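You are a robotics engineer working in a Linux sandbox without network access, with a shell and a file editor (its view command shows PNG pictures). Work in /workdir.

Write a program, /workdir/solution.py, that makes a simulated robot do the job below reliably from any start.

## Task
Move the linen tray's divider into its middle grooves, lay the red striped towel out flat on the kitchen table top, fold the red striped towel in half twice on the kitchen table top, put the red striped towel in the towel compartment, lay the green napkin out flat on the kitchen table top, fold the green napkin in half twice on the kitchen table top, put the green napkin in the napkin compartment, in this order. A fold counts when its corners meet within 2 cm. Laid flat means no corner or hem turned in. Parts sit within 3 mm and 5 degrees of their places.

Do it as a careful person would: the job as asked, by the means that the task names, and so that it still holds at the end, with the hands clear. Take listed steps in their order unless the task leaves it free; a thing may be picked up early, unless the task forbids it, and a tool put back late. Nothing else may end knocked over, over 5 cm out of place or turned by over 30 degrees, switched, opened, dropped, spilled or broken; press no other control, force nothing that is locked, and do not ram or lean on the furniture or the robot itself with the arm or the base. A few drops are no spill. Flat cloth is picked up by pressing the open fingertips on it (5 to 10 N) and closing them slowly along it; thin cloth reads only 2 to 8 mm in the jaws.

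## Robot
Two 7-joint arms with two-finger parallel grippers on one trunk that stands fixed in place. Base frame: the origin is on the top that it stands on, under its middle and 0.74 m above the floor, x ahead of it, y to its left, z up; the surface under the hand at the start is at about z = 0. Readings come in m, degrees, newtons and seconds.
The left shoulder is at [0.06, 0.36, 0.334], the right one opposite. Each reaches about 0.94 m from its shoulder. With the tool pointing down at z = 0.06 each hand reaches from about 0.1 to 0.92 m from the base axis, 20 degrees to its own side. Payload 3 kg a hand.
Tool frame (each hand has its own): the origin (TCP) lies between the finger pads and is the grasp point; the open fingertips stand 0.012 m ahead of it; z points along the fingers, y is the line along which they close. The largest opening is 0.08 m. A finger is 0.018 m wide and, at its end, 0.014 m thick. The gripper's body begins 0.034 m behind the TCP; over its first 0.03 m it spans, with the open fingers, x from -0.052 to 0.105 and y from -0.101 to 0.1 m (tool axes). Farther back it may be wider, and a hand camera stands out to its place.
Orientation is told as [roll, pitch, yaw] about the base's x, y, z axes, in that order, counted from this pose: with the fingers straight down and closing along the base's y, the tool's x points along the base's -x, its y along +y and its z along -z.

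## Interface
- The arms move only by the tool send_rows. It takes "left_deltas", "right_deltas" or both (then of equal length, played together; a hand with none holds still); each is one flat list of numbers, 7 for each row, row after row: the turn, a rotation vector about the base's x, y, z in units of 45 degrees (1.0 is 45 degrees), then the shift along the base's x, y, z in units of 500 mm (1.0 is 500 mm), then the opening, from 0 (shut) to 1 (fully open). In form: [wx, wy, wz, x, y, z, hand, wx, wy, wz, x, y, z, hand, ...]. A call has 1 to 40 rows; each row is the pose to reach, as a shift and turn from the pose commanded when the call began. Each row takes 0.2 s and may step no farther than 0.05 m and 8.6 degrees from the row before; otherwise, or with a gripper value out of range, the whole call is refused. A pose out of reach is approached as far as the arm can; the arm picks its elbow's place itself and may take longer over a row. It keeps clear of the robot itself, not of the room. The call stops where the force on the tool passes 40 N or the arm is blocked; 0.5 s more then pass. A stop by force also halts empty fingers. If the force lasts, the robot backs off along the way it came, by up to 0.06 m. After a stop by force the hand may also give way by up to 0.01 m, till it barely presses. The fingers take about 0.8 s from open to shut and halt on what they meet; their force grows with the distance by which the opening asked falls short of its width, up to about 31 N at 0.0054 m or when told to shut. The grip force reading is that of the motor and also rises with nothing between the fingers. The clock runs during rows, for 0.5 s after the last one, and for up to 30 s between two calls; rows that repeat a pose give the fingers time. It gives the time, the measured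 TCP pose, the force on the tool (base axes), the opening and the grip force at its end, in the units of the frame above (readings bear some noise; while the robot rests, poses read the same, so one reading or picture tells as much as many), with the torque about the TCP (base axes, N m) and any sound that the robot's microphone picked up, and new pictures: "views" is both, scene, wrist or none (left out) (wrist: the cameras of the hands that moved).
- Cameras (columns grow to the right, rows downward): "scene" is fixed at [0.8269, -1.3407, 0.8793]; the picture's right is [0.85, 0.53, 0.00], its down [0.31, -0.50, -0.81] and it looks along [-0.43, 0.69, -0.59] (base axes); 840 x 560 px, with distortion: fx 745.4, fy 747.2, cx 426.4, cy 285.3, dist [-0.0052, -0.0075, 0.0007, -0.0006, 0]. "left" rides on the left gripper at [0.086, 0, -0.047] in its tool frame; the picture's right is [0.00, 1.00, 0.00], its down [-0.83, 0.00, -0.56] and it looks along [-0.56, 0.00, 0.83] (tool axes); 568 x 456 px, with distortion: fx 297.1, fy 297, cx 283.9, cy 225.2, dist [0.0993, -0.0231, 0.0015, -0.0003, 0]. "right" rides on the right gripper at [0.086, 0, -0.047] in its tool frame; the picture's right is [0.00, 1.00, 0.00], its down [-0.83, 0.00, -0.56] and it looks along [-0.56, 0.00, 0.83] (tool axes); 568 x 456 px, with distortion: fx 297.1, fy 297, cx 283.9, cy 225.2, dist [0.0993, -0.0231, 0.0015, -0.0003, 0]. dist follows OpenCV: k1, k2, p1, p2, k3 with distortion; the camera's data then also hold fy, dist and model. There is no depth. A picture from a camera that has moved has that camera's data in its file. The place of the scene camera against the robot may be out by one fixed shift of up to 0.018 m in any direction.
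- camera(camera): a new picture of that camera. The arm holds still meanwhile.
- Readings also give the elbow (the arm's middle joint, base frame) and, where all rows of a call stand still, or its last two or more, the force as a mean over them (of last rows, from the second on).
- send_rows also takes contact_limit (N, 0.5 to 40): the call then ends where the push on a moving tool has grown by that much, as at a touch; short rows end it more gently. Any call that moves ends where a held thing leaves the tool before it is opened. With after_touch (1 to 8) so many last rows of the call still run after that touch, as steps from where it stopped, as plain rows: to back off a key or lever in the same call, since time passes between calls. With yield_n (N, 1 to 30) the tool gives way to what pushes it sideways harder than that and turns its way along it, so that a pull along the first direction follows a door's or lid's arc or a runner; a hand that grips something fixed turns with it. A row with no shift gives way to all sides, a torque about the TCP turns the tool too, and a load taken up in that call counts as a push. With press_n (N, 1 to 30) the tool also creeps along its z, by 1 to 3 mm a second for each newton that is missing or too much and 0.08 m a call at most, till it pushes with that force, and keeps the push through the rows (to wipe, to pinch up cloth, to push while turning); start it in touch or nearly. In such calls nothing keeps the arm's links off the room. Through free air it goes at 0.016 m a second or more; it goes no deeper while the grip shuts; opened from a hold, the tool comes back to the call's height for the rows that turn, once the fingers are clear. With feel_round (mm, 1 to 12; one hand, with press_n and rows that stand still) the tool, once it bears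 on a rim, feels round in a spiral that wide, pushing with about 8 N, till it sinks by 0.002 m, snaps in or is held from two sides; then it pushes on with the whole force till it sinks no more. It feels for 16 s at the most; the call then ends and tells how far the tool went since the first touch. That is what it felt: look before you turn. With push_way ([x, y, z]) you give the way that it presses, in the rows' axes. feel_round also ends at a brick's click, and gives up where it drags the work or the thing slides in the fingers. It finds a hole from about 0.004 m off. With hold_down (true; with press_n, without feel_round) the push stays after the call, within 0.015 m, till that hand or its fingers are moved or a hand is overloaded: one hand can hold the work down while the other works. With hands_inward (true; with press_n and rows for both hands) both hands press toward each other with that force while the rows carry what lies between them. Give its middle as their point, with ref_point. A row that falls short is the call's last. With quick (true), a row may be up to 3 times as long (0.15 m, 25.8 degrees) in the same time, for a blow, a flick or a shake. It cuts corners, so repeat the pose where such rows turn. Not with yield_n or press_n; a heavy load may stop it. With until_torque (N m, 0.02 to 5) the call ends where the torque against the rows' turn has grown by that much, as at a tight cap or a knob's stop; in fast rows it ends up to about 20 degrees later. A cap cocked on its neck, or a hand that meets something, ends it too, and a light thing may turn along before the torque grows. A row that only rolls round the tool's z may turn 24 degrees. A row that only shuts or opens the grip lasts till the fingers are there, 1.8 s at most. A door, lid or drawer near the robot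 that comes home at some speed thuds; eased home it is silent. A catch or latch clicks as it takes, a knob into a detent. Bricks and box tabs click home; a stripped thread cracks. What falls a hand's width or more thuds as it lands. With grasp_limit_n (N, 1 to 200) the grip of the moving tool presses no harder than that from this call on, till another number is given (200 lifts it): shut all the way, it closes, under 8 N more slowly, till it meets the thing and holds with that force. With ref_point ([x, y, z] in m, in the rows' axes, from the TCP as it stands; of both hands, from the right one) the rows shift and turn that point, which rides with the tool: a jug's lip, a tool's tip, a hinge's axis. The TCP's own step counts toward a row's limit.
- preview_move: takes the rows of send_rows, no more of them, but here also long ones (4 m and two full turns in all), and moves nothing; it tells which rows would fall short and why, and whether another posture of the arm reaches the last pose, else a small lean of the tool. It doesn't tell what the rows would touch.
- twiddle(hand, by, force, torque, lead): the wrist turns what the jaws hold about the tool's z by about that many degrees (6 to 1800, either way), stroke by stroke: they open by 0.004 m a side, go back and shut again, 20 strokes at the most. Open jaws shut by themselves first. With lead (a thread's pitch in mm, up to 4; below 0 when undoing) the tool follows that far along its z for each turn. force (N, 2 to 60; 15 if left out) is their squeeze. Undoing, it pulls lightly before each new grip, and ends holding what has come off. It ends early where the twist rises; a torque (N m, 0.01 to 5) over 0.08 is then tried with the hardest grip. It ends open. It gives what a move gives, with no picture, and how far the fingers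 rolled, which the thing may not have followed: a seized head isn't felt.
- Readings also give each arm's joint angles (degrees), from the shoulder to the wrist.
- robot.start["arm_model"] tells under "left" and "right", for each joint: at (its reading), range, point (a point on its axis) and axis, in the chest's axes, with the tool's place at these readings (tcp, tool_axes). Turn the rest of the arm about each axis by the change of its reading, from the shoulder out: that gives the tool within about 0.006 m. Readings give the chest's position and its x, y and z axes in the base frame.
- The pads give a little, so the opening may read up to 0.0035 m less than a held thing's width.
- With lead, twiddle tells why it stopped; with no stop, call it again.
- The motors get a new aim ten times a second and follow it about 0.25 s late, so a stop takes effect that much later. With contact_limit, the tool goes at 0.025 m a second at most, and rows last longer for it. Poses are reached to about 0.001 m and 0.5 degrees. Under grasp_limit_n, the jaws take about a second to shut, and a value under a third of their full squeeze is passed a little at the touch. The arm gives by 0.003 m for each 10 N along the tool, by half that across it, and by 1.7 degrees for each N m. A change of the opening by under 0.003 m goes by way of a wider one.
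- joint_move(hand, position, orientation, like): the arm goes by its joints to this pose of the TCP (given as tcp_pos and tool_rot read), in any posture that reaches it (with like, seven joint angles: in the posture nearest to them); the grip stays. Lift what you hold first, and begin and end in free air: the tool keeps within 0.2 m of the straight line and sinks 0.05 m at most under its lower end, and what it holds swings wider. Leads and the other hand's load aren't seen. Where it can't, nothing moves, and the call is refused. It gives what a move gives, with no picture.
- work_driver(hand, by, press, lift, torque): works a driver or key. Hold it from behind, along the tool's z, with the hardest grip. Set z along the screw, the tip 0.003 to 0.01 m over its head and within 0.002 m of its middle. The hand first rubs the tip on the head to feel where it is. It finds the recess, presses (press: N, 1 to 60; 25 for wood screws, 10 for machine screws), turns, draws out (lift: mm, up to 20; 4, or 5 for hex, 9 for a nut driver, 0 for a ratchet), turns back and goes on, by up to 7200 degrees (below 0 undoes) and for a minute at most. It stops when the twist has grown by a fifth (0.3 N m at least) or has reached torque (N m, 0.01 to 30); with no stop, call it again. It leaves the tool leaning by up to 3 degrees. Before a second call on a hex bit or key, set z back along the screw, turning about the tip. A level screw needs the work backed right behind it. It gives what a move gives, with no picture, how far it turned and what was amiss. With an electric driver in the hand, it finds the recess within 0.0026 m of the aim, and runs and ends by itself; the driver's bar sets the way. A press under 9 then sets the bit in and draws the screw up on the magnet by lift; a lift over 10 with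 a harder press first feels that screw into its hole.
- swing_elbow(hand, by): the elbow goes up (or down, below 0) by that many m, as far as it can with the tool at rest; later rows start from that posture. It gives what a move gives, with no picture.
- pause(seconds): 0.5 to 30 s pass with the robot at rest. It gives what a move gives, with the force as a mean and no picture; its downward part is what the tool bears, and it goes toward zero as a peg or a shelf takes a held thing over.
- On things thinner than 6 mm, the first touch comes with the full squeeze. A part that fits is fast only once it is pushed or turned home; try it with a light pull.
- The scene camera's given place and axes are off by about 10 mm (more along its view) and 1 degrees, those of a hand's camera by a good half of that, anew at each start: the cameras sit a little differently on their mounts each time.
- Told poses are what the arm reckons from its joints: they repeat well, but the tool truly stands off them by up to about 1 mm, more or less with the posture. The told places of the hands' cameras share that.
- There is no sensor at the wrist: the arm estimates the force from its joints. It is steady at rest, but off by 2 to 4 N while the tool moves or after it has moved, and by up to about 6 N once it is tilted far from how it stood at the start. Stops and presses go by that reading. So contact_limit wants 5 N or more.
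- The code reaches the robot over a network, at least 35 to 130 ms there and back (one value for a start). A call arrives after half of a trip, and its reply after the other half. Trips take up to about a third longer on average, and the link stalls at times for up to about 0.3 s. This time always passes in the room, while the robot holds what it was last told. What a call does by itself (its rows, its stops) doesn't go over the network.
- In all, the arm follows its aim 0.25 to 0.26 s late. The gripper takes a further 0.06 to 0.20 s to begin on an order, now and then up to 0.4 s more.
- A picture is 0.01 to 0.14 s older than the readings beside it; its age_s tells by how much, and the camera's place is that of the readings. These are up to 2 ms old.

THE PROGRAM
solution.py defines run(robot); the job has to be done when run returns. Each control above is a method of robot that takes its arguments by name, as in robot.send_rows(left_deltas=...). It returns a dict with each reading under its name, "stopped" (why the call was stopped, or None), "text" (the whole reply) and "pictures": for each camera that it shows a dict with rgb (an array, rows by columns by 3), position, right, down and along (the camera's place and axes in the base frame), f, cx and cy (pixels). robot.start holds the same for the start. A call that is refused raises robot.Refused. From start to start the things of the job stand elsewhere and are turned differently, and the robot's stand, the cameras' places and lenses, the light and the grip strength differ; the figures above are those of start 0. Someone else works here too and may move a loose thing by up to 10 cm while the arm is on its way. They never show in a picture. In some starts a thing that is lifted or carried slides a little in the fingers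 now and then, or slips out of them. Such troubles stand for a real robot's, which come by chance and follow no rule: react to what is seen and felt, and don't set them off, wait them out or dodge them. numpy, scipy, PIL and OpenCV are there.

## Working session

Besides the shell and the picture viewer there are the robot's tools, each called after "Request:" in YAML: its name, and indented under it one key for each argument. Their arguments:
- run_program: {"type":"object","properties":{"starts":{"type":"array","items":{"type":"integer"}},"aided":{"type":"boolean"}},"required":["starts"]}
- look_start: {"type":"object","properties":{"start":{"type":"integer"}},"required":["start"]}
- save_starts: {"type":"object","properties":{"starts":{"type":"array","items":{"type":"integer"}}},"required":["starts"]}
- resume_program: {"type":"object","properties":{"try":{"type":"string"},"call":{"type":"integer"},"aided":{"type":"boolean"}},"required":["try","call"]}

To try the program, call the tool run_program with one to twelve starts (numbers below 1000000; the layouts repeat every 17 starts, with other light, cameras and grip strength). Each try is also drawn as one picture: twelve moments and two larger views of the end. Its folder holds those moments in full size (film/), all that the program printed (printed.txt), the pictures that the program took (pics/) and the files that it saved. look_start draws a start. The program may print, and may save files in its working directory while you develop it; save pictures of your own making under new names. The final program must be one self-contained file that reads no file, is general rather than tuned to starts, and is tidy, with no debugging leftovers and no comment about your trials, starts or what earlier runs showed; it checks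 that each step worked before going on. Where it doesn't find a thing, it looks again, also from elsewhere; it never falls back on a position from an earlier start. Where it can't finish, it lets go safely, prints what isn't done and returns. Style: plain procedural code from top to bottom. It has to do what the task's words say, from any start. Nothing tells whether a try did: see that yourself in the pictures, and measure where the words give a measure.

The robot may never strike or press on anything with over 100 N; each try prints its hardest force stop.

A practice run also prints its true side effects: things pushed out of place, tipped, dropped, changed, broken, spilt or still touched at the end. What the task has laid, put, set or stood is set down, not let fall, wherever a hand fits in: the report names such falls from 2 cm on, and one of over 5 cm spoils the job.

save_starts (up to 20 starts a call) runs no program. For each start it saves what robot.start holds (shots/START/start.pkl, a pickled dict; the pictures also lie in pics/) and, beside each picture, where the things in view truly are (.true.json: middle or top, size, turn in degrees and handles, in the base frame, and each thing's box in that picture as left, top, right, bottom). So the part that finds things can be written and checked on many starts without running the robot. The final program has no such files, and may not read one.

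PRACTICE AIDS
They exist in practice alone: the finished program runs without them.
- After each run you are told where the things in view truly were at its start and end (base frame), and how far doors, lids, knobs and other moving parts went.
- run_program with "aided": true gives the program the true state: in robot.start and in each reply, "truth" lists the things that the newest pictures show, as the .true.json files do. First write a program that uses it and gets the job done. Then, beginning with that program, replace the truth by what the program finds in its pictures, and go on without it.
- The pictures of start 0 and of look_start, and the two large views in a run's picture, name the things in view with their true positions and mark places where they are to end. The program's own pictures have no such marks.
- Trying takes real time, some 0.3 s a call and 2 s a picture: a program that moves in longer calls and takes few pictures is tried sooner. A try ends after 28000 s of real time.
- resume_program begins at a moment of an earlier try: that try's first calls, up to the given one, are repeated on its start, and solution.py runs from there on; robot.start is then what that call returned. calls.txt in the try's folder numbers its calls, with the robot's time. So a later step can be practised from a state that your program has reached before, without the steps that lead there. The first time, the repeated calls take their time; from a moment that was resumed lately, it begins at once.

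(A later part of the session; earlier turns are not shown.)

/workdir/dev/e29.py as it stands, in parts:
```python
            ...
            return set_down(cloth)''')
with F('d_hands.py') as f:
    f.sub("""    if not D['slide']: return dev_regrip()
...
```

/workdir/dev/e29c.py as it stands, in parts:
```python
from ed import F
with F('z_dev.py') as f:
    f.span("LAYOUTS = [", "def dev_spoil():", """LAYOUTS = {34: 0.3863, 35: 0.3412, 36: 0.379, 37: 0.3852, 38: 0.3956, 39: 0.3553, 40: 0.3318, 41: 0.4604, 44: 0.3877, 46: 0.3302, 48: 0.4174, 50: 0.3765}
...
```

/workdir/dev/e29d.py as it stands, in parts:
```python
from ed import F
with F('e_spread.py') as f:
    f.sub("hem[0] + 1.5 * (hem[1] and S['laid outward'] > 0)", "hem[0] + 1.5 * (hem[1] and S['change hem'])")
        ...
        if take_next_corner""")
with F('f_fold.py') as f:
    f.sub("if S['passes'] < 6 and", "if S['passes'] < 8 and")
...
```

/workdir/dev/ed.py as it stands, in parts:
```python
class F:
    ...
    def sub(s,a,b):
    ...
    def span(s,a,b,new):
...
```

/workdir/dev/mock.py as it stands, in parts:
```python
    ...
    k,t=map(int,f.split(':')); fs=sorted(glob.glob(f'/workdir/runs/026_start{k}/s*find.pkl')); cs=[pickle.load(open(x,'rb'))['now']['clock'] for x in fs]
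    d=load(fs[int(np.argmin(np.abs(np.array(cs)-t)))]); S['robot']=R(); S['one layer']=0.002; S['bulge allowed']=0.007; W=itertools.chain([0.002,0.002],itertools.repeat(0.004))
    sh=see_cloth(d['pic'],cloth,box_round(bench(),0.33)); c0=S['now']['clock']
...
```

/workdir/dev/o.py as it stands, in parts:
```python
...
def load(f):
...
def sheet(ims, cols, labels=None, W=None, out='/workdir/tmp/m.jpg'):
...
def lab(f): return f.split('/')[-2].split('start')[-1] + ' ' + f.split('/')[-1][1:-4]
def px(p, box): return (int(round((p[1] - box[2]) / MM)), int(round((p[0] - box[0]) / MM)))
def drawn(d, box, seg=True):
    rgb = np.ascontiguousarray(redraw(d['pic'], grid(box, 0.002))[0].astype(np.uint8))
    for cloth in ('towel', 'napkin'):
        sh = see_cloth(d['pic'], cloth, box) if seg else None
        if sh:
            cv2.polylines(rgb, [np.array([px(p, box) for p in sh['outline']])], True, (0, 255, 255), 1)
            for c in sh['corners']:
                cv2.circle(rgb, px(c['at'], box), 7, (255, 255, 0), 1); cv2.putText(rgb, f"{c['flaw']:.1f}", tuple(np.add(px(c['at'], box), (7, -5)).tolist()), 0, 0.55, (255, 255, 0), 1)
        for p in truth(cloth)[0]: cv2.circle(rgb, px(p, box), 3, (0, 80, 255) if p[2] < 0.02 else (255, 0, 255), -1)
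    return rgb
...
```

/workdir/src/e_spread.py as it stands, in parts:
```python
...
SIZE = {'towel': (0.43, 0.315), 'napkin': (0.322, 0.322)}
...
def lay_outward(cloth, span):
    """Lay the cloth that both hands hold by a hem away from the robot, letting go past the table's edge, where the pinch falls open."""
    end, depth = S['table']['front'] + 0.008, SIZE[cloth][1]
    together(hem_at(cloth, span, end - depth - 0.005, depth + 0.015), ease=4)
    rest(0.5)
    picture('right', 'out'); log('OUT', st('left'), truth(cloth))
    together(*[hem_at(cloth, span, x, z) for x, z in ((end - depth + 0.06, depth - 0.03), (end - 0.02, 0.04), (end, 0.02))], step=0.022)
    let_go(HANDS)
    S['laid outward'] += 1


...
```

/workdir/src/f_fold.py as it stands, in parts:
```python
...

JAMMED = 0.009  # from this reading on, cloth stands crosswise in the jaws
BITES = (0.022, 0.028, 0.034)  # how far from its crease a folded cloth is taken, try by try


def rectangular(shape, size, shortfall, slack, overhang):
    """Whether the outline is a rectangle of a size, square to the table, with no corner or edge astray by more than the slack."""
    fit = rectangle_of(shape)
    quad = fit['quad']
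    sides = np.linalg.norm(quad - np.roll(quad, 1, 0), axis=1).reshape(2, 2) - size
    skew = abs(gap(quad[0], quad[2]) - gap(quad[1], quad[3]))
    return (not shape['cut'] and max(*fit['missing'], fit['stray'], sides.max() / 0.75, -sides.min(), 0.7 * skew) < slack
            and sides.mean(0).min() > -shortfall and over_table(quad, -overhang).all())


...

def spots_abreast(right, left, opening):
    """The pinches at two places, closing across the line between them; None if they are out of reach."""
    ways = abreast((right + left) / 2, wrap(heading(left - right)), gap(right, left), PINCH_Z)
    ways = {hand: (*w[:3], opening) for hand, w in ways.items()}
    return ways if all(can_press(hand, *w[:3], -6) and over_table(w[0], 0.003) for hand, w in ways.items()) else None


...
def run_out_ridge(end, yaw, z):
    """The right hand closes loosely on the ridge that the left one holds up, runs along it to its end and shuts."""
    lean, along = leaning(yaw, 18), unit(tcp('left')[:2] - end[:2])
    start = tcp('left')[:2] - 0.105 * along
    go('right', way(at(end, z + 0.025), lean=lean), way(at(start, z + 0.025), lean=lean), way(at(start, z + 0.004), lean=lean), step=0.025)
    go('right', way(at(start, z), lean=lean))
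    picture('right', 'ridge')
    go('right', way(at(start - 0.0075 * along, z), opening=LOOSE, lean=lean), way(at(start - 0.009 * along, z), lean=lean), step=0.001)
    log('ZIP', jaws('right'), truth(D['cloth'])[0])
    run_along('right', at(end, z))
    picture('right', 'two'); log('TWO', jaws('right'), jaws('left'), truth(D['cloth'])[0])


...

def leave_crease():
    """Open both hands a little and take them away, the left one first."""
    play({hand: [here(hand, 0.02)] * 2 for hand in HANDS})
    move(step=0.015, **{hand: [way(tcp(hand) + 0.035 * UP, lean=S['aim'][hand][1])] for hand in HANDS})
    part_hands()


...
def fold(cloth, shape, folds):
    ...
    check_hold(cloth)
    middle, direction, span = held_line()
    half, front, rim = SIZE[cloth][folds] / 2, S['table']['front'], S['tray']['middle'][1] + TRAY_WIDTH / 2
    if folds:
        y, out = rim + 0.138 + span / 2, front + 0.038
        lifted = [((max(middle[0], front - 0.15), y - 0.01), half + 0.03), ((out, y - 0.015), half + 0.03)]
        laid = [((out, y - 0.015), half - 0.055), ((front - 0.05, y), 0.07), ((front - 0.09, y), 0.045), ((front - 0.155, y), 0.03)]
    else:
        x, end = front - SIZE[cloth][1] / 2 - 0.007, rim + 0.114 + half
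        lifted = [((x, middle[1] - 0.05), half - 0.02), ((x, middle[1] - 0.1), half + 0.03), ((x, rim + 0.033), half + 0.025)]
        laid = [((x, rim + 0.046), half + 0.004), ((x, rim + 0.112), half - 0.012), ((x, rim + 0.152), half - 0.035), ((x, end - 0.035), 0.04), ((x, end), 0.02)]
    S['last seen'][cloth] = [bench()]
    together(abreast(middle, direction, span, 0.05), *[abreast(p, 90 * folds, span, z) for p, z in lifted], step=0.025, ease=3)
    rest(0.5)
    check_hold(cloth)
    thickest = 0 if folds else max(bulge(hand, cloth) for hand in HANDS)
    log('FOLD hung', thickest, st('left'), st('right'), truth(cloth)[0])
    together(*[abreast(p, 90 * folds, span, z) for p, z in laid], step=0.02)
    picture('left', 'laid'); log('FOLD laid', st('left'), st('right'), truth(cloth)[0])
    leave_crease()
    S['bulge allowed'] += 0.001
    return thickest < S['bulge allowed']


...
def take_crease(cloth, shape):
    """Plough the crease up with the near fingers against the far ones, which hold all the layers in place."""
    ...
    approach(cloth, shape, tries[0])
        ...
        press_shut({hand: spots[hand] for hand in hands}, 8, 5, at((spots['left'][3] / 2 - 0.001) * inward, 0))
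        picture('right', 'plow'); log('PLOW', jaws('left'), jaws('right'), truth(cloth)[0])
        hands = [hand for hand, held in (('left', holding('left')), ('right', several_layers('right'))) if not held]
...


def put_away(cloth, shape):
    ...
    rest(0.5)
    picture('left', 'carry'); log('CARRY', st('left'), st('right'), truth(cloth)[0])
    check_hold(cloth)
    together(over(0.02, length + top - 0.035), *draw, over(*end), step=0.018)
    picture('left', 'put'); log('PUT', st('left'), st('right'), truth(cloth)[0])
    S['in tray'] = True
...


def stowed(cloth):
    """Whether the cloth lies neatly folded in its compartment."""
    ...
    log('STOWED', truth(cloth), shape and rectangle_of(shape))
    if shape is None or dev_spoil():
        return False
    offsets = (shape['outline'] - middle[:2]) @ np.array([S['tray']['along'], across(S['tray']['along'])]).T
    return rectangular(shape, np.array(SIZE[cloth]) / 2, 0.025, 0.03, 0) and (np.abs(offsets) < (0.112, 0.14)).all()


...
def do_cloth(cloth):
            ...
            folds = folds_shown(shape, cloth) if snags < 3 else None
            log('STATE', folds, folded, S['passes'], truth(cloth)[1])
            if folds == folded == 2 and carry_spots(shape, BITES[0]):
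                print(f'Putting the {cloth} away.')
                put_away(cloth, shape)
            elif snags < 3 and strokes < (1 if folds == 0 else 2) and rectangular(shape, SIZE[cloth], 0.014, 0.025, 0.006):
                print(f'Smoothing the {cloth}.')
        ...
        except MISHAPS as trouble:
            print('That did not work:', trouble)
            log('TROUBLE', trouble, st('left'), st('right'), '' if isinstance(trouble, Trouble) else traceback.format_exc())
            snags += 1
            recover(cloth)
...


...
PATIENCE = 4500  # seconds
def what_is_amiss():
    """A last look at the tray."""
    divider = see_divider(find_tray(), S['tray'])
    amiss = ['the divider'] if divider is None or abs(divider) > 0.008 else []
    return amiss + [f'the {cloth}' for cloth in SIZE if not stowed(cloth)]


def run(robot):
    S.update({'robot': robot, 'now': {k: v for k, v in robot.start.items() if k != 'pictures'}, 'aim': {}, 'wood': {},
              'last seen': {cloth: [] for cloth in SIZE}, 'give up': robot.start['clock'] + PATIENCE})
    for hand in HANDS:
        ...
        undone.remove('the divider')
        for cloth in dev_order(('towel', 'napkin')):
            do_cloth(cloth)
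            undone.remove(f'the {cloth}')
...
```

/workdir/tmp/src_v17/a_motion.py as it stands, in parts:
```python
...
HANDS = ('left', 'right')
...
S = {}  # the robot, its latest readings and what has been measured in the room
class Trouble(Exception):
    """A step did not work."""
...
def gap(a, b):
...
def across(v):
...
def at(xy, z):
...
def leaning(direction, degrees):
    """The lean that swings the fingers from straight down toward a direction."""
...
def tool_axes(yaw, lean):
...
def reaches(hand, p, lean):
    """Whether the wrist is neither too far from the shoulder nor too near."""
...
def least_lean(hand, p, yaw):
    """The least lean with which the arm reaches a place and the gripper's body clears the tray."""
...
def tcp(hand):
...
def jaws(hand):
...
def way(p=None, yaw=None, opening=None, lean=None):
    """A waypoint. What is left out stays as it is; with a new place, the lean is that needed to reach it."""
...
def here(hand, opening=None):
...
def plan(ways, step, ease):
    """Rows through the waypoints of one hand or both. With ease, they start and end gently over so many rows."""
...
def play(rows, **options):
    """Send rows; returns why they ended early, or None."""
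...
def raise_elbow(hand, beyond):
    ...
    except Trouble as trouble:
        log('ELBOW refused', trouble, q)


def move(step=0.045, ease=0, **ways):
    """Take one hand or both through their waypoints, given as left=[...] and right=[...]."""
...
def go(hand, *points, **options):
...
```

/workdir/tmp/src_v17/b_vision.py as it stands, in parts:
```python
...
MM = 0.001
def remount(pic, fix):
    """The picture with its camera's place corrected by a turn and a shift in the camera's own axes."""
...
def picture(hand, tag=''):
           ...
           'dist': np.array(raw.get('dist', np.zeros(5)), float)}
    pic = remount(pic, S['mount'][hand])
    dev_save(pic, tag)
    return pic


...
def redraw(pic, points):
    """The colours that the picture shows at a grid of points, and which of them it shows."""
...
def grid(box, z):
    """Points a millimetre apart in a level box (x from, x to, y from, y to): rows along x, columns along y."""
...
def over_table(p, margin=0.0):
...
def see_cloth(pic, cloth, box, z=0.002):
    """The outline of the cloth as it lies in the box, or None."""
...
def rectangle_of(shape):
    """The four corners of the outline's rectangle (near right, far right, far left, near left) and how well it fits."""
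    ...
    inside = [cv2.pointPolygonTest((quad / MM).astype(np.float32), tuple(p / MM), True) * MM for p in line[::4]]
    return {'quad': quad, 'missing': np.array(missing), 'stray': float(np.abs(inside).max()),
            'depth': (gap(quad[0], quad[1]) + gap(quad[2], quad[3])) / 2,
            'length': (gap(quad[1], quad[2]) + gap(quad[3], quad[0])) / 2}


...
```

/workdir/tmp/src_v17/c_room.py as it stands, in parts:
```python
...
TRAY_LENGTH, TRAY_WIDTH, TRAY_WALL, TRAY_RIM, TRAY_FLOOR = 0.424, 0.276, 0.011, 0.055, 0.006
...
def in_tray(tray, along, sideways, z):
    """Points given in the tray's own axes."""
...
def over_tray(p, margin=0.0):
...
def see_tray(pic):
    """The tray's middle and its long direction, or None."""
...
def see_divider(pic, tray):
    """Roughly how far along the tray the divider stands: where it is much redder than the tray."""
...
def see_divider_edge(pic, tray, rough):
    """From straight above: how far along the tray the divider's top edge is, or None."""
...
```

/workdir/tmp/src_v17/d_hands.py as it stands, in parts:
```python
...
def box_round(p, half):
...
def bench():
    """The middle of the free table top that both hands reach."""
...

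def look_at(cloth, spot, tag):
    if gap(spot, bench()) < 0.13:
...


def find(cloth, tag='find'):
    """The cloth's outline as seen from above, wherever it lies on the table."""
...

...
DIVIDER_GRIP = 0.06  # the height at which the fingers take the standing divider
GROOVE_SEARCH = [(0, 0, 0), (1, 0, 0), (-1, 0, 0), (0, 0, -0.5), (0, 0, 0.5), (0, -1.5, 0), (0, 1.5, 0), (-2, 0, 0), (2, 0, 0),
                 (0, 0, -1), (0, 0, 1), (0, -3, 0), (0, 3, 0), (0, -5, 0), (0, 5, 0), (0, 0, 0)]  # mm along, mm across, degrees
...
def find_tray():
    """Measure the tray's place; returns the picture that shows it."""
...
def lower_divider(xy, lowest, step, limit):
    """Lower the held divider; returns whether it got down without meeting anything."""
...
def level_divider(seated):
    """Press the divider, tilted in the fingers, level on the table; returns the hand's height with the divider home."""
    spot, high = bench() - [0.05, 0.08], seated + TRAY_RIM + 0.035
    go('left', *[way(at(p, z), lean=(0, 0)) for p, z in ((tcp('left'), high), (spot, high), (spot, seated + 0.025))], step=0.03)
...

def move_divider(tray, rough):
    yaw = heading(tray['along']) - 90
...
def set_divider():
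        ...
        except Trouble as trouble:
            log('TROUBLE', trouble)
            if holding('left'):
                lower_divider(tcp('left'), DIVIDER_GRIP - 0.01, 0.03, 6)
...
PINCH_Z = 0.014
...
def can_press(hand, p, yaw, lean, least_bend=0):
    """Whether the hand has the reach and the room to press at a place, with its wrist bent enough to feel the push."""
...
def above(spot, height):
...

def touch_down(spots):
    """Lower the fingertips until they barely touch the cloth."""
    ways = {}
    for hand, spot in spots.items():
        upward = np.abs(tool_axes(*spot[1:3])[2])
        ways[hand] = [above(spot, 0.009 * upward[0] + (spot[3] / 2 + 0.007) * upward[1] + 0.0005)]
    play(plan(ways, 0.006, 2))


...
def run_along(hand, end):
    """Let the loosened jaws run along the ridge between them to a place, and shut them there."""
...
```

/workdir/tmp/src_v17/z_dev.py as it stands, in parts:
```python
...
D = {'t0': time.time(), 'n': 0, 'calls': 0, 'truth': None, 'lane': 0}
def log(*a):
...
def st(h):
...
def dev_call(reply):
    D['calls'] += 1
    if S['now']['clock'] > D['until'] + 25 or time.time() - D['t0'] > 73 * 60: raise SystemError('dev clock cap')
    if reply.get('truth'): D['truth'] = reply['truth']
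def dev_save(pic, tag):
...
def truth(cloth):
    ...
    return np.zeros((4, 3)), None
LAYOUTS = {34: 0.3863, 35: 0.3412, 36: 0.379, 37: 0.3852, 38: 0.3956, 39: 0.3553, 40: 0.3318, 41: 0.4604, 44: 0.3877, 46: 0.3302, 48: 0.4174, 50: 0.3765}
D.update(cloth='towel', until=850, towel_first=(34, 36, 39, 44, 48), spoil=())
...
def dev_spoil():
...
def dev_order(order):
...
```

```bash
cd /workdir/dev && PYTHONPATH=. python3 - <<'E'
from ed import F
with F('f_fold.py') as f:
    f.sub("JAMMED = 0.009 ", "JAMMED = 0.01 ")
    f.span("def rectangular(", "def spots_abreast(", '''def rectangular(shape, size, shortfall, blunt, slack, overhang):
    """Whether the outline is a rectangle of a size.

    It may be smaller by the shortfall, lack so much at a blunt corner, be crooked by the slack and overhang the table's edge.
    """
    fit = rectangle_of(shape)
    quad = fit['quad']
    sides = np.linalg.norm(quad - np.roll(quad, 1, 0), axis=1).reshape(2, 2) - size
    skew = abs(gap(quad[0], quad[2]) - gap(quad[1], quad[3]))
    return (sides.mean(0).min() > -shortfall and fit['missing'].max() < blunt and over_table(quad, -overhang).all()
            and max(fit['stray'], sides.max() / 0.75, -sides.min(), 0.7 * skew) < slack)


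def folds_shown(shape, cloth):
    """0 for a cloth that lies flat, 1 or 2 for one that is neatly folded so often, else None."""
    fit = rectangle_of(shape); log('RECT', fit['quad'], fit['missing'], fit['stray'], fit['length'], fit['depth'], shape['area'], truth(cloth))
    for folds, (share, *limits) in enumerate(FORMS):
        if rectangular(shape, np.multiply(SIZE[cloth], share), *limits):
            return folds
    return None


''')
    f.sub("""BITES = (0.022, 0.028, 0.034)  # how far from its crease a folded cloth is taken, try by try
""", """BITES = (0.022, 0.028, 0.034)  # how far from its crease a folded cloth is taken, try by try
FORMS = (((1.0, 1.0), 0.009, 0.009, 0.011, 0.004),  # for 0, 1 and 2 folds: the share of the size, and the limits of rectangular()
         ((0.5, 1.0), 0.012, 0.0125, 0.0125, 0.02),
         ((0.5, 0.5), 0.015, 0.013, 0.013, 0.03))
""")
    f.sub("rectangular(shape, np.array(SIZE[cloth]) / 2, 0.025, 0.03, 0) and", "rectangular(shape, np.array(SIZE[cloth]) / 2, 0.025, 0.03, 0.03, 0.15) and")
    f.sub("rectangular(shape, SIZE[cloth], 0.014, 0.025, 0.006)", "rectangular(shape, SIZE[cloth], 0.014, 0.025, 0.025, 0.006)")
    f.sub("""    run_along('right', at(end, z))
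""", """    if jaws('right') < JAMMED:
        run_along('right', at(end, z))
""")
    f.sub("""def leave_crease():
    \"\"\"Open both hands a little and take them away, the left one first.\"\"\"
    play({hand: [here(hand, 0.02)] * 2 for hand in HANDS})
""", """def iron_crease():
    \"\"\"Lay the first crease, which stands up where it was held, over with the fingertips and press it flat.\"\"\"
    ways = {}
    for hand in HANDS:
        p, yaw, lean, opening = here(hand)
        p = at(p + [0, 0.029, 0], PINCH_Z)
        spot = way(p, yaw, opening, lean if reaches(hand, p, lean) else least_lean(hand, p, yaw))
        ways[hand] = [above(spot, lowest_finger(spot) + 0.007)]
    move(step=0.008, **ways)
    play({hand: [here(hand)] * 7 for hand in HANDS}, press_n=6, push_way=[0, 0, -1])
    log('IRONED', st('left'), st('right'), truth(D['cloth'])[0])


def leave_crease(iron):
    \"\"\"Open both hands a little and take them away, the left one first.\"\"\"
    play({hand: [here(hand, 0.02)] * 2 for hand in HANDS})
    if iron:
        iron_crease()
""")
    f.sub("rim + 0.114 + half", "rim + 0.108 + half")
    f.sub("((x, end - 0.035), 0.04), ((x, end), 0.02)]", "((x, end - 0.035), 0.045), ((x, end), 0.028)]")
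    f.sub("    leave_crease()\n", "    leave_crease(iron=not folds and S['iron'])\n")
    f.sub("""            log('STATE', folds, folded, S['passes'], truth(cloth)[1])
""", """            log('STATE', folds, folded, S['passes'], truth(cloth)[1])
            if folded == 1 and folds is None:  # a spoilt first fold is ended the other way next time
                S['iron'] = not S['iron']
""")
    f.sub("'give up': robot.start['clock'] + PATIENCE})", "'iron': True, 'give up': robot.start['clock'] + PATIENCE})")
with F('d_hands.py') as f:
    f.sub("""def touch_down(spots):
    \"\"\"Lower the fingertips until they barely touch the cloth.\"\"\"
    ways = {}
    for hand, spot in spots.items():
        upward = np.abs(tool_axes(*spot[1:3])[2])
        ways[hand] = [above(spot, 0.009 * upward[0] + (spot[3] / 2 + 0.007) * upward[1] + 0.0005)]
    play(plan(ways, 0.006, 2))
""", """def lowest_finger(spot):
    \"\"\"By how much a waypoint's lean brings an edge of a fingertip down.\"\"\"
    upward = np.abs(tool_axes(*spot[1:3])[2])
    return 0.009 * upward[0] + (spot[3] / 2 + 0.007) * upward[1]


def touch_down(spots):
    \"\"\"Lower the fingertips until they barely touch the cloth.\"\"\"
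    play(plan({hand: [above(spot, lowest_finger(spot) + 0.0005)] for hand, spot in spots.items()}, 0.006, 2))
""")
    f.sub("""GROOVE_SEARCH = [""", """CLEARANCE = 0.045  # how high over the rim it is carried: it may slide down in the fingers
GROOVE_SEARCH = [""")
    f.span("    spot, high = bench() - [0.05, 0.08]", "def move_divider(", '''    spot = bench() - [0.05, 0.08]
    go('left', way(at(tcp('left'), seated + TRAY_RIM + CLEARANCE), lean=(0, 0)), step=0.03)
    go('left', *[way(at(spot, z), lean=(0, 0)) for z in (seated + TRAY_RIM + CLEARANCE, seated + CLEARANCE)], step=0.03)
    lower_divider(spot, seated - 0.025, 0.004, 16)
    return tcp('left')[2] + TRAY_FLOOR


def seat_divider(tray, aim, yaw):
    """Lift the gripped divider over the rim and lower it into the grooves at aim, trying round about if it catches."""
    seated = tcp('left')[2]
    for along, sideways, turn in GROOVE_SEARCH:
        xy = aim + MM * (along * tray['along'] + sideways * across(tray['along']))
        on_rim, high = seated + TRAY_RIM - TRAY_FLOOR, seated + TRAY_RIM + CLEARANCE
        go('left', way(at(tcp('left'), high), lean=(0, 0)), step=0.02)
        go('left', way(at(xy, high), yaw + turn, lean=(0, 0)), step=0.02)
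        stages = (on_rim + 0.006, 0.01, 12), (on_rim - 0.008, 0.002, 6), (seated - 0.001, 0.03, 14)
        if all(lower_divider(xy, *stage) for stage in stages):
            log('SEAT', along, sideways, turn, 'yes')
            return
        log('SEAT', along, sideways, turn, 'no')
        seated = level_divider(seated)
    raise Trouble('the divider would not go into its grooves')


''')
E
cat > t1.py <<'E'
from o import *
for x in (0.28,0.295,0.305,0.32):
  for y in (0.37,0.385,0.393,0.40,0.42):
    p=np.array([x,y,0.014]); lean=leaning(0,8)
    print(x,y,reaches('right',p,lean),np.degrees(least_lean('right',p,0)).round(1), can_press('right',p,0,lean))
for f in sorted(glob.glob('/workdir/runs/030_*/log.txt')):
    import re
    L=open(f).read()
    print(f[-16:], re.findall(r"table (\{[^}]*\})",L)[:1], re.findall(r"tray [\d.]+ ([-\d.]+ \[[^\]]*\])",L)[:1])
E
python3 t1.py; python3 mock.py
```

```text
0.28 0.37 True [ 0. -0.] True
0.28 0.385 False [ 3.8 -1.1] False
0.28 0.393 False [ 7.7 -2.2] False
0.28 0.4 False [ 9.6 -2.8] False
0.28 0.42 False [15.4 -4.3] False
0.295 0.37 True [ 1.9 -0.6] True
0.295 0.385 False [ 5.7 -1.8] False
0.295 0.393 False [ 7.6 -2.4] False
0.295 0.4 False [ 9.6 -3. ] False
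0.295 0.42 False [17.2 -5.2] False
0.305 0.37 True [ 1.9 -0.6] True
0.305 0.385 False [ 7.6 -2.5] False
0.305 0.393 False [ 9.5 -3.1] False
0.305 0.4 False [11.4 -3.7] False
0.305 0.42 False [19.1 -6. ] False
0.32 0.37 False [ 3.8 -1.3] False
0.32 0.385 False [ 7.6 -2.6] False
0.32 0.393 False [11.3 -3.9] False
0.32 0.4 False [13.2 -4.5] False
0.32 0.42 False [19.  -6.3] False
_start34/log.txt ["{'front': 0.608, 'left': 0.536, 'right': -0.898}"] ['0.2203 [0.3539, -0.0956]']
_start35/log.txt ["{'front': 0.605, 'left': 0.535, 'right': -0.9}"] ['0.0544 [0.3523, -0.0971]']
_start36/log.txt ["{'front': 0.609, 'left': 0.535, 'right': -0.899}"] ['-0.0462 [0.3557, -0.0973]']
_start37/log.txt ["{'front': 0.606, 'left': 0.537, 'right': -0.898}"] ['0.0473 [0.3528, -0.0954]']
_start38/log.txt ["{'front': 0.607, 'left': 0.534, 'right': -0.899}"] ['-0.1267 [0.3545, -0.0977]']
_start39/log.txt ["{'front': 0.606, 'left': 0.534, 'right': -0.9}"] ['-0.0316 [0.3523, -0.0978]']
_start40/log.txt ["{'front': 0.608, 'left': 0.536, 'right': -0.899}"] ['-0.0257 [0.3549, -0.097]']
_start41/log.txt ["{'front': 0.607, 'left': 0.534, 'right': -0.899}"] ['-0.038 [0.3527, -0.098]']
_start44/log.txt ["{'front': 0.607, 'left': 0.534, 'right': -0.899}"] ['-0.1734 [0.3545, -0.0985]']
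_start46/log.txt ["{'front': 0.605, 'left': 0.534, 'right': -0.899}"] ['0.1252 [0.3524, -0.0981]']
_start48/log.txt ["{'front': 0.607, 'left': 0.533, 'right': -0.899}"] ['0.3079 [0.354, -0.0979]']
_start50/log.txt ["{'front': 0.608, 'left': 0.536, 'right': -0.899}"] ['0.0892 [0.3557, -0.0973]']
10:167 smooth calls 8.0
3:536 smooth calls 8.0Traceback (most recent call last):
  File "/workdir/dev/mock.py", line 31, in <module>
    else: fold(cloth,sh,step)
          ~~~~^^^^^^^^^^^^^^^
  File "/workdir/src/f_fold.py", line 199, in fold
    leave_crease(iron=not folds and S['iron'])
                                    ~^^^^^^^^
KeyError: 'iron'
```

```bash
cd /workdir/dev && sed -i "s/S\['one layer'\]=0.002;/S['one layer']=0.002; S['iron']=True;/" mock.py && python3 mock.py; cat > t2.py <<'E'
from o import *
import o
ims=[];labs=[]
for r in sorted(glob.glob('/workdir/runs/030_*'))+sorted(glob.glob('/workdir/runs/02[789]_*')):
    for f in sorted(glob.glob(r+'/s*_tray.pkl')):
        d=pickle.load(open(f,'rb'))
        if not d['S'].get('in tray'): continue
        d=load(f); pic=d['pic']
        S['tray']=see_tray(pic) or S['tray']
        o.find_tray=lambda:pic
        res={}
        for c in SIZE:
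            t=truth(c)[0]
            if over_tray(t.mean(0)) : res[c]=(bool(stowed(c)), round(max(gap(a[:2],b[:2]) for a in t for b in t)*1000))
        print(lab(f), r.split('/')[-1][:3], 'div', see_divider(pic,S['tray']), see_divider_edge(pic,S['tray'],0.0), res)
        ims.append(pic['rgb']); labs.append(lab(f))
sheet(ims[:12],4,labs[:12],420)
E
python3 t2.py
```

```text
10:167 smooth calls 8.0
3:536 smooth calls 8.0
9:209 0 calls 19.0
5:520 1 calls 30.0
5:562 2 calls 24.0
0:321 1 calls 30.0
0:370 2 calls 24.0
35 056_left_tray 030 div 0.0010000000000001926 4.4855293667163785e-05 {'napkin': (True, 17)}
37 049_left_tray 030 div -0.000999999999999804 -0.00046940784315387433 {'napkin': (True, 6)}
37 091_left_tray 030 div 0.14500000000000032 0.0003456382000115298 {'towel': (True, 13), 'napkin': (True, 6)}
39 090_left_tray 030 div 0.13700000000000032 -0.0006301954511807137 {'towel': (True, 10)}
40 053_left_tray 030 div 1.968911145233676e-16 0.0006936844366513341 {'napkin': (True, 6)}
40 093_left_tray 030 div 0.14000000000000032 -2.4034640433108063e-05 {'towel': (True, 12), 'napkin': (True, 6)}
41 071_left_tray 030 div 0.0010000000000001926 -2.8949398792907473e-05 {'napkin': (True, 23)}
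44 046_left_tray 030 div 0.13700000000000032 -0.000808863483055109 {'towel': (True, 11)}
48 055_left_tray 030 div 0.13700000000000032 -0.0008986725153030468 {'towel': (True, 13)}
50 049_left_tray 030 div -0.001999999999999805 -0.0014316255784103703 {'napkin': (True, 14)}
19 078_left_tray 028 div 1.9168694409543718e-16 -0.0003028971026925414 {'napkin': (True, 12)}
21 080_left_tray 028 div 0.0010000000000001926 0.0006951189789686535 {'napkin': (True, 14)}
25 084_left_tray 028 div -0.000999999999999804 -0.000206145223179297 {'napkin': (True, 22)}
```

```bash
cd /workdir/dev && PYTHONPATH=. python3 - <<'E'
from ed import F
with F('f_fold.py') as f:
    f.sub("""    divider = see_divider(find_tray(), S['tray'])
    amiss = ['the divider'] if divider is None or abs(divider) > 0.008 else []
""","""    divider = see_divider_edge(find_tray(), S['tray'], 0.0)
    amiss = ['the divider'] if divider is None or abs(divider) > 0.005 else []
""")
E
cat > t3.py <<'E'
from o import *
import o
ims=[];labs=[]
for r in sorted(glob.glob('/workdir/runs/030_*'))+sorted(glob.glob('/workdir/runs/02[56789]_*')):
    seen=set()
    for f in sorted(glob.glob(r+'/s*_tray.pkl')):
        d=pickle.load(open(f,'rb'))
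        if not d.get('S',{}).get('in tray'): continue
        d=load(f); pic=d['pic']
        S['tray']=see_tray(pic) or S['tray']
        for c in SIZE:
            t=truth(c)[0]
            if over_tray(t.mean(0)) and c not in seen:
                seen.add(c)
                middle=in_tray(S['tray'], S['half'][c]*0.103,0.0,0.0); box=box_round(middle,0.15)
                sh=see_cloth(pic,c,box,TRAY_FLOOR+0.005); fit=rectangle_of(sh); q=fit['quad']
                sides=np.linalg.norm(q-np.roll(q,1,0),axis=1).reshape(2,2)-np.array(SIZE[c])/2
                g=round(max(gap(a,b) for a in t for b in t)*1000)
                print(lab(f)[:6], c, g, 'sides',(sides.ravel()*1000).round(), 'miss',(fit['missing']*1000).round(), 'stray',round(fit['stray']*1000), 'area',round(sh['area']/np.prod(SIZE[c])*4,3), ((t-t.mean(0))*1000).round().astype(int).tolist())
                if c=='napkin':
                    bx=box_round(middle,0.125)
                    rgb=np.ascontiguousarray(redraw(pic,grid(bx,0.011))[0].astype(np.uint8)); rgb=cv2.resize(rgb,None,fx=1.6,fy=1.6)
                    for p in t: cv2.circle(rgb,tuple(int(1.6*v) for v in px(p,bx)),2,(255,0,255),-1)
                    ims.append(rgb); labs.append(f'{lab(f)[:6]} {g}')
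sheet(ims,4,labs)
E
python3 t3.py
```

```text
35 056 napkin 17 sides [-1.  3.  4.  7.] miss [2. 4. 2. 3.] stray 4 area 1.053 [[0, -2, 0], [1, -1, 0], [-6, -5, 0], [4, 9, 1]]
37 049 napkin 14 sides [1. 4. 2. 5.] miss [0. 3. 2. 1.] stray 2 area 1.052 [[1, -3, -4], [3, 1, 1], [-2, 3, 8], [-2, 0, -5]]
37 091 towel 15 sides [  3.  -8.  -0. -10.] miss [3. 1. 2. 2.] stray 3 area 0.964 [[2, -1, -2], [4, 3, 3], [1, 3, 4], [-7, -5, -4]]
39 090 towel 11 sides [ 3. -5. -0. -7.] miss [2. 1. 3. 1.] stray 7 area 0.981 [[3, 1, 1], [2, 0, -1], [-6, -3, -2], [3, 2, 3]]
40 053 napkin 7 sides [1. 4. 1. 6.] miss [1. 1. 3. 3.] stray 2 area 1.048 [[2, -2, 1], [2, 2, 2], [-4, -2, -2], [1, 2, 0]]
40 093 towel 13 sides [ -1.  -4.   3. -11.] miss [ 3.  2.  3. 13.] stray 10 area 0.964 [[2, 1, 1], [-1, 0, -1], [-5, -5, -1], [2, 5, 2]]
41 071 napkin 24 sides [4. 2. 3. 6.] miss [1. 3. 2. 1.] stray 1 area 1.06 [[4, -6, 3], [5, -3, 3], [1, -5, -3], [-10, 13, -4]]
44 046 towel 15 sides [-0. -5.  4. -8.] miss [1. 4. 1. 1.] stray 8 area 0.987 [[2, 1, 0], [2, 1, -1], [-7, -5, -5], [2, 2, 5]]
48 055 towel 16 sides [ 1. -8.  3. -7.] miss [1. 1. 2. 2.] stray 8 area 0.98 [[3, 5, 3], [1, -1, -3], [-6, -6, -4], [3, 2, 5]]
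50 049 napkin 18 sides [0. 3. 6. 6.] miss [3. 6. 2. 3.] stray 4 area 1.062 [[-7, -5, -3], [3, 6, 8], [3, -1, -2], [2, -1, -3]]
19 078 napkin 12 sides [-1.  4.  4.  5.] miss [1. 2. 6. 3.] stray 4 area 1.047 [[4, 1, -1], [1, 3, 1], [-7, -4, -1], [3, 0, -1]]
21 080 napkin 15 sides [0. 3. 0. 4.] miss [0. 2. 2. 3.] stray 3 area 1.035 [[-8, -1, -3], [1, -3, 1], [3, -1, 1], [5, 6, 2]]
25 084 napkin 22 sides [-4.  6.  6.  3.] miss [ 2. 10.  4.  2.] stray 6 area 1.046 [[4, -1, 0], [4, -1, -1], [-5, -11, -1], [-3, 12, 3]]
```

View /workdir/tmp/m.jpg

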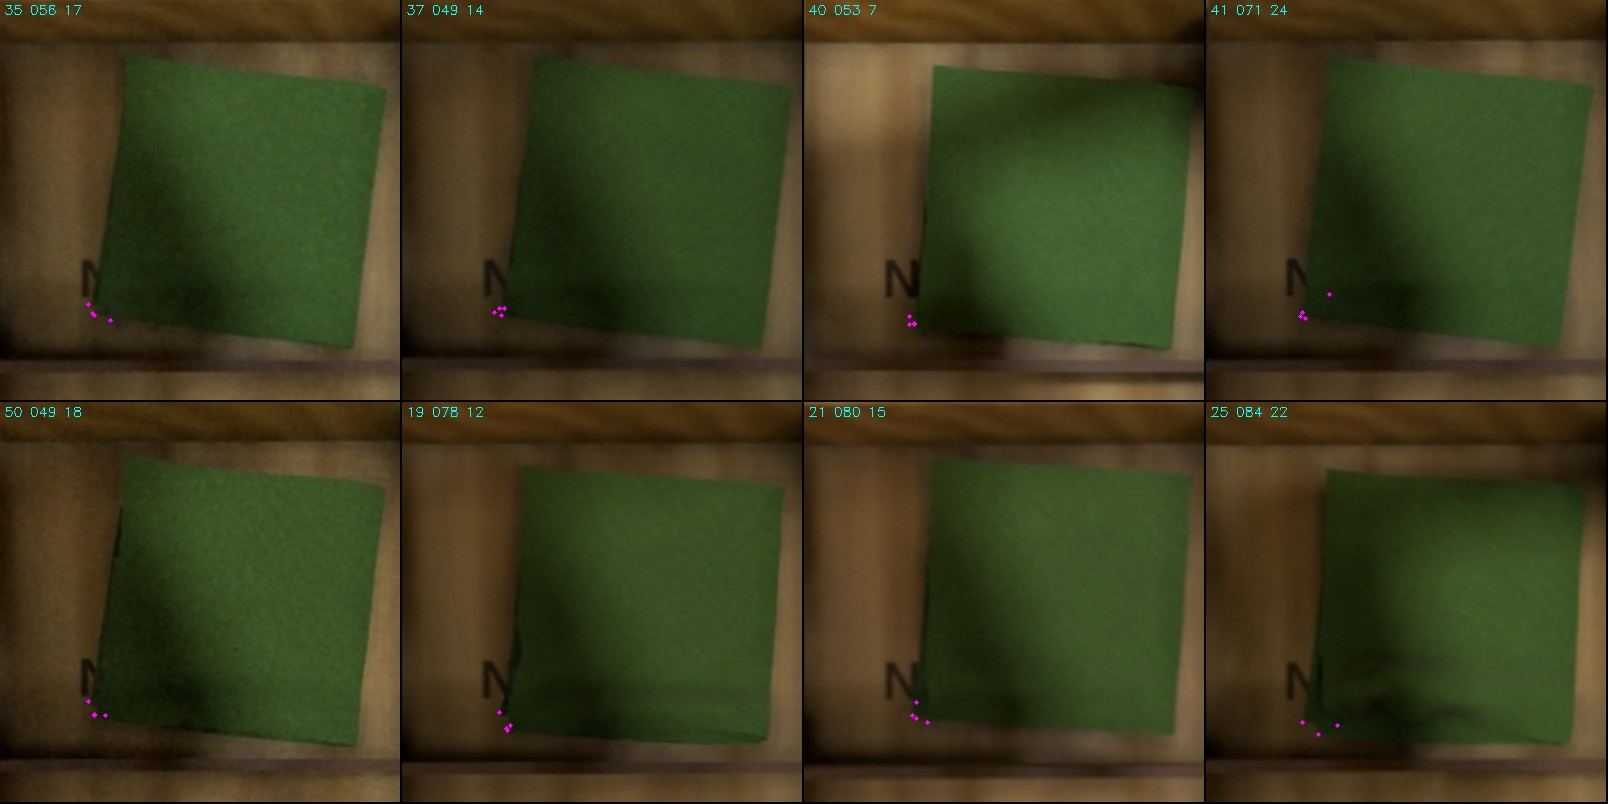

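```bash
cd /workdir/dev && PYTHONPATH=. python3 - <<'E'
from ed import F
with F('f_fold.py') as f:
    f.sub("    picture('right', 'ridge')\n", "")
    f.sub("picture('right', 'two'); ", "")
    f.sub("picture('left', 'laid'); ", "")
    f.sub("picture('right', 'plow'); ", "")
    f.sub("picture('left', 'carry'); ", "")
    f.sub("picture('left', 'put'); ", "")
    f.sub(" or dev_spoil()", "")
    f.sub("for cloth in dev_order(('towel', 'napkin')):\n", "for cloth in ('towel', 'napkin'):\n            dev_cloth(cloth)\n")
    f.sub("    fit = rectangle_of(shape); log('RECT', fit['quad'], fit['missing'], fit['stray'], fit['length'], fit['depth'], shape['area'], truth(cloth))\n",
          "    log('RECT', rectangle_of(shape), shape['area'])\n")
with F('e_spread.py') as f:
    f.sub("picture('right', 'out'); ", "")
with F('b_vision.py') as f:
    f.sub("""'stray': float(np.abs(inside).max()),
            'depth': (gap(quad[0], quad[1]) + gap(quad[2], quad[3])) / 2,
            'length': (gap(quad[1], quad[2]) + gap(quad[3], quad[0])) / 2}""", "'stray': float(np.abs(inside).max())}")
with F('a_motion.py') as f:
    f.sub("        log('ELBOW refused', trouble, q)\n", "        print('The elbow stays where it is:', trouble)\n        log('ELBOW refused', trouble, q)\n")
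with F('d_hands.py') as f:
    f.sub("            log('TROUBLE', trouble)\n", "            print('That did not work:', trouble)\n            log('TROUBLE', trouble)\n")
with F('z_dev.py') as f:
    f.sub("    if S['now']['clock'] > D['until'] + 25 or time.time() - D['t0'] > 73 * 60: raise SystemError('dev clock cap')\n",
          "    if time.time() - D['t0'] > (D['minutes'] - 5) * 60 and S['give up']: S['give up'] = 0; log('WALL CLOCK: giving up')\n"
          "    if time.time() - D['t0'] > D['minutes'] * 60: raise SystemError('dev clock cap')\n")
    f.span("LAYOUTS = ", None, '''D.update(cloth='towel', minutes=175)
job = run
def run(robot):
    try: job(robot)
    except SystemError: print('Cut off by the wall clock.')
def dev_start(robot):
    log('start', time.strftime('%H:%M:%S', time.gmtime()))
def dev_cloth(cloth):
    D['cloth'] = cloth; log('CLOTH', cloth)
''')
E
grep -n "\['depth'\]\|\['length'\]\|\['cut'\]" /workdir/src/*.py
cat > /workdir/build_final.py <<'E'
"""src/*.py without the logging -> final.py; checks that nothing but logging went."""
import ast, glob, re, builtins
dev = ''.join(open(f).read() for f in sorted(glob.glob('/workdir/src/[a-y]_*.py')))
DEV = re.compile(r'\s*(log|dev_\w+)\(')
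text = ''.join(l for l in dev.splitlines(True) if not DEV.match(l))
text = re.sub(r"(picture\([^,()]+), (?:'\w+'|tag(?:='')?)\)", r"\1)", text)
for a, b in (("def look_at(cloth, spot, tag)", "def look_at(cloth, spot)"), ("def find(cloth, tag='find')", "def find(cloth)"), ("look_at(cloth, spot, tag)", "look_at(cloth, spot)"),
             ("    pic = remount(pic, S['mount'][hand])\n    return pic\n", "    return remount(pic, S['mount'][hand])\n")):
    assert text.count(a) == 1, a
    text = text.replace(a, b)
text = text.rstrip() + '\n'
open('/workdir/final.py', 'w').write(text)
tree = ast.parse(text)
assert not re.search(r"\b(log|st|truth|dev_\w+|traceback|pickle|tag)\b(?<!np\.log)|\bD\[", text.replace('np.log', '')), re.findall(r".*\b(?:log|st|truth|dev_\w+|traceback|pickle|tag)\b.*", text.replace('np.log', ''))
# names: undefined, unused
import symtable
top = symtable.symtable(text, 'final', 'exec')
defined = {s.get_name() for s in top.get_symbols() if s.is_assigned() or s.is_imported() or s.is_namespace()}
used = {n.id for n in ast.walk(tree) if isinstance(n, ast.Name) and isinstance(n.ctx, ast.Load)}
def walk(t):
    for s in t.get_symbols():
        if s.is_global() and s.get_name() not in defined and not hasattr(builtins, s.get_name()): print('UNDEFINED', t.get_name(), s.get_name())
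    for c in t.get_children(): walk(c)
walk(top)
print('unused globals', defined - used - {'run'})
for fn in [n for n in tree.body if isinstance(n, ast.FunctionDef)]:
    loads = {n.id for n in ast.walk(fn) if isinstance(n, ast.Name) and isinstance(n.ctx, ast.Load)}
    stores = {n.id for n in ast.walk(fn) if isinstance(n, ast.Name) and isinstance(n.ctx, ast.Store)} | {a.arg for a in fn.args.args}
    if stores - loads - {'_'}: print('unused in', fn.name, stores - loads - {'_'})
print(len(text.splitlines()), 'lines; longest', max(map(len, text.splitlines())), '; over 140:', sum(len(l) > 140 for l in text.splitlines()))
E
cd /workdir && python3 build_final.py && ./build.sh && cd dev && python3 mock.py
```

```text
/workdir/src/d_hands.py:66:            if not shape['cut'] or gap(shape['middle'], spot) < 0.03:
unused globals set()
unused in outer_grips {'crooked'}
unused in best_grip {'flaw'}
unused in take_far_end {'attempt'}
unused in take_next_corner {'attempt'}
1805 lines; longest 163 ; over 140: 10
1900 solution.py
10:167 smooth calls 8.0
3:536 smooth calls 8.0
9:209 0 calls 19.0
5:520 1 calls 30.0
5:562 2 calls 24.0
0:321 1 calls 30.0
0:370 2 calls 24.0
```

```bash
cd /workdir && grep -l "div grip" runs/*/log.txt | wc -l; grep -H "divider slipped\|divider is not\|missed the divider" runs/*/log.txt | cut -c1-200; echo; for f in $(grep -l "SEAT" runs/0[23]*/log.txt); do echo -n "$(echo $f | cut -d/ -f2):$(grep -c 'SEAT.* no' $f) "; done; echo; grep -h "left the tool" runs/0[23]*/log.txt | cut -c1-170 | awk '{$1="";$2="";$3=""; print}' | cut -c1-90 | sed 's/[0-9]\+/N/g' | sort | uniq -c | sort -rn | head; grep -H "TROUBLE" runs/02[6-9]*/log.txt runs/030*/log.txt | sed 's/.*TROUBLE//' | cut -c1-45 | sed 's/[0-9]\+/N/g' | sort | uniq -c | sort -rn | head -20
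```

```text
119
runs/010_start0/log.txt:    raise Trouble('the divider is not in its middle grooves')
runs/010_start0/log.txt:<run_path>.Trouble: the divider is not in its middle grooves
runs/010_start1/log.txt:[583s 272.7 c170] TROUBLE the divider is not where it was seen
runs/010_start1/log.txt:[593s 277.5 c175] TROUBLE the divider is not where it was seen
runs/010_start1/log.txt:[603s 282.4 c180] TROUBLE the divider is not where it was seen
runs/010_start1/log.txt:[615s 287.8 c186] TROUBLE the divider is not where it was seen
runs/010_start1/log.txt:[627s 293.6 c192] TROUBLE the divider is not where it was seen
runs/010_start1/log.txt:[638s 298.3 c197] TROUBLE the divider is not where it was seen
runs/010_start1/log.txt:    raise Trouble('the divider is not in its middle grooves')
runs/010_start1/log.txt:<run_path>.Trouble: the divider is not in its middle grooves
runs/010_start4/log.txt:    raise Trouble('the divider is not in its middle grooves')
runs/010_start4/log.txt:<run_path>.Trouble: the divider is not in its middle grooves
runs/011_start11/log.txt:    raise Trouble('the divider slipped out')
runs/011_start11/log.txt:<run_path>.Trouble: the divider slipped out
runs/011_start9/log.txt:    raise Trouble('the divider slipped out')
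runs/011_start9/log.txt:<run_path>.Trouble: the divider slipped out
runs/023_start11/log.txt:[1501s 335.1 c177] TROUBLE the divider is not in its middle grooves L [0.353, -0.117, 0.315] [0, 30, -90] F[0, 0, -1] w0.0799 g0 q[46, 21, 20, 91, -19, 97, -20] R [0.481, -0.4
runs/023_start11/log.txt:[1528s 346.0 c186] TROUBLE the divider is not in its middle grooves L [0.354, -0.115, 0.316] [0, 30, -89] F[0, -1, 0] w0.0799 g0 q[46, 21, 19, 91, -18, 97, -20] R [0.48, -0.47
runs/023_start11/log.txt:[1555s 357.5 c195] TROUBLE the divider is not in its middle grooves L [0.354, -0.116, 0.315] [0, 31, -89] F[0, -1, 0] w0.0799 g0 q[44, 22, 22, 90, -19, 98, -19] R [0.481, -0.4
runs/027_start14/log.txt:    raise Trouble('the divider is not in its middle grooves')
runs/027_start14/log.txt:<run_path>.Trouble: the divider is not in its middle grooves
runs/030_start40/log.txt:[122s 66.9 c39] TROUBLE the divider is not where it was seen

023_start10:0 023_start11:1 023_start3:0 023_start6:0 023_start7:0 023_start8:0 023_start9:0 026_start0:0 026_start1:0 026_start10:0 026_start11:0 026_start2:0 026_start3:0 026_start4:0 026_start5:0 026_start6:0 026_start7:0 026_start8:0 026_start9:0 027_start0:0 027_start1:0 027_start10:0 027_start11:0 027_start12:0 027_start13:0 027_start14:2 027_start15:0 027_start16:0 027_start3:0 027_start6:0 027_start7:0 028_start18:0 028_start19:0 028_start20:0 028_start21:0 028_start22:0 028_start25:0 028_start26:0 028_start28:0 028_start30:0 028_start31:0 028_start32:0 028_start33:0 030_start34:0 030_start35:0 030_start36:0 030_start37:0 030_start38:0 030_start39:0 030_start40:2 030_start41:0 030_start44:0 030_start46:0 030_start48:0 030_start50:0 
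     10    !! stopped in row N (left hand): the held thing left the tool; the commanded pose is no
      8    !! stopped in row N (right hand): the held thing left the tool; the commanded pose is n
      6    TROUBLE stopped in row N (left hand): the held thing left the tool; the commanded pose 
      3    TROUBLE stopped in row N (right hand): the held thing left the tool; the commanded pose
      1    TROUBLE stopped in row N (right hand): the held thing left the tool; the commanded pos
      1    TROUBLE stopped in row N (left hand): the held thing left the tool; the commanded pose
      1    !! stopped in row N (right hand): the held thing left the tool; the commanded pose is 
      1    !! stopped in row N (left hand): the held thing left the tool; the commanded pose is n
      8  stopped in row N (right hand): the arm was b
      7  in set_down stopped in row N (right hand): t
      4  stopped in row N (left hand): the held thing
      4  out of reach L [N.N, N.N, N.N] [N, -N
      3  the fingers did not get both layers L [N.N
      3  stopped in row N (left hand): the arm was b
      3  in set_down out of reach L [N.N, N.N, N.N]
      3  a pinch missed L [N.N, N.N, N.N] [N, -
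      2  the napkin slipped out L [N.N, N.N, N.N
      2  the cloth slipped out L [N.N, N.N, N.N
      2  stopped in row N (left hand): the arm was bl
      2  out of reach L [N.N, N.N, N.N] [N, -N,
      2  a pinch missed L [N.N, N.N, N.N] [N, N
      1  the towel slipped out L [N.N, N.N, N.N
      1  the napkin does not hang freely L [N.N, N.N
      1  the napkin does not hang freely L [N.N, N.
      1  the fingers did not get both layers L [N.N,
      1  the divider is not where it was seen
      1  stopped in row N (left hand): the held thin
      1  out of reach L [N.N, N.N, N.N] [N, N,
```

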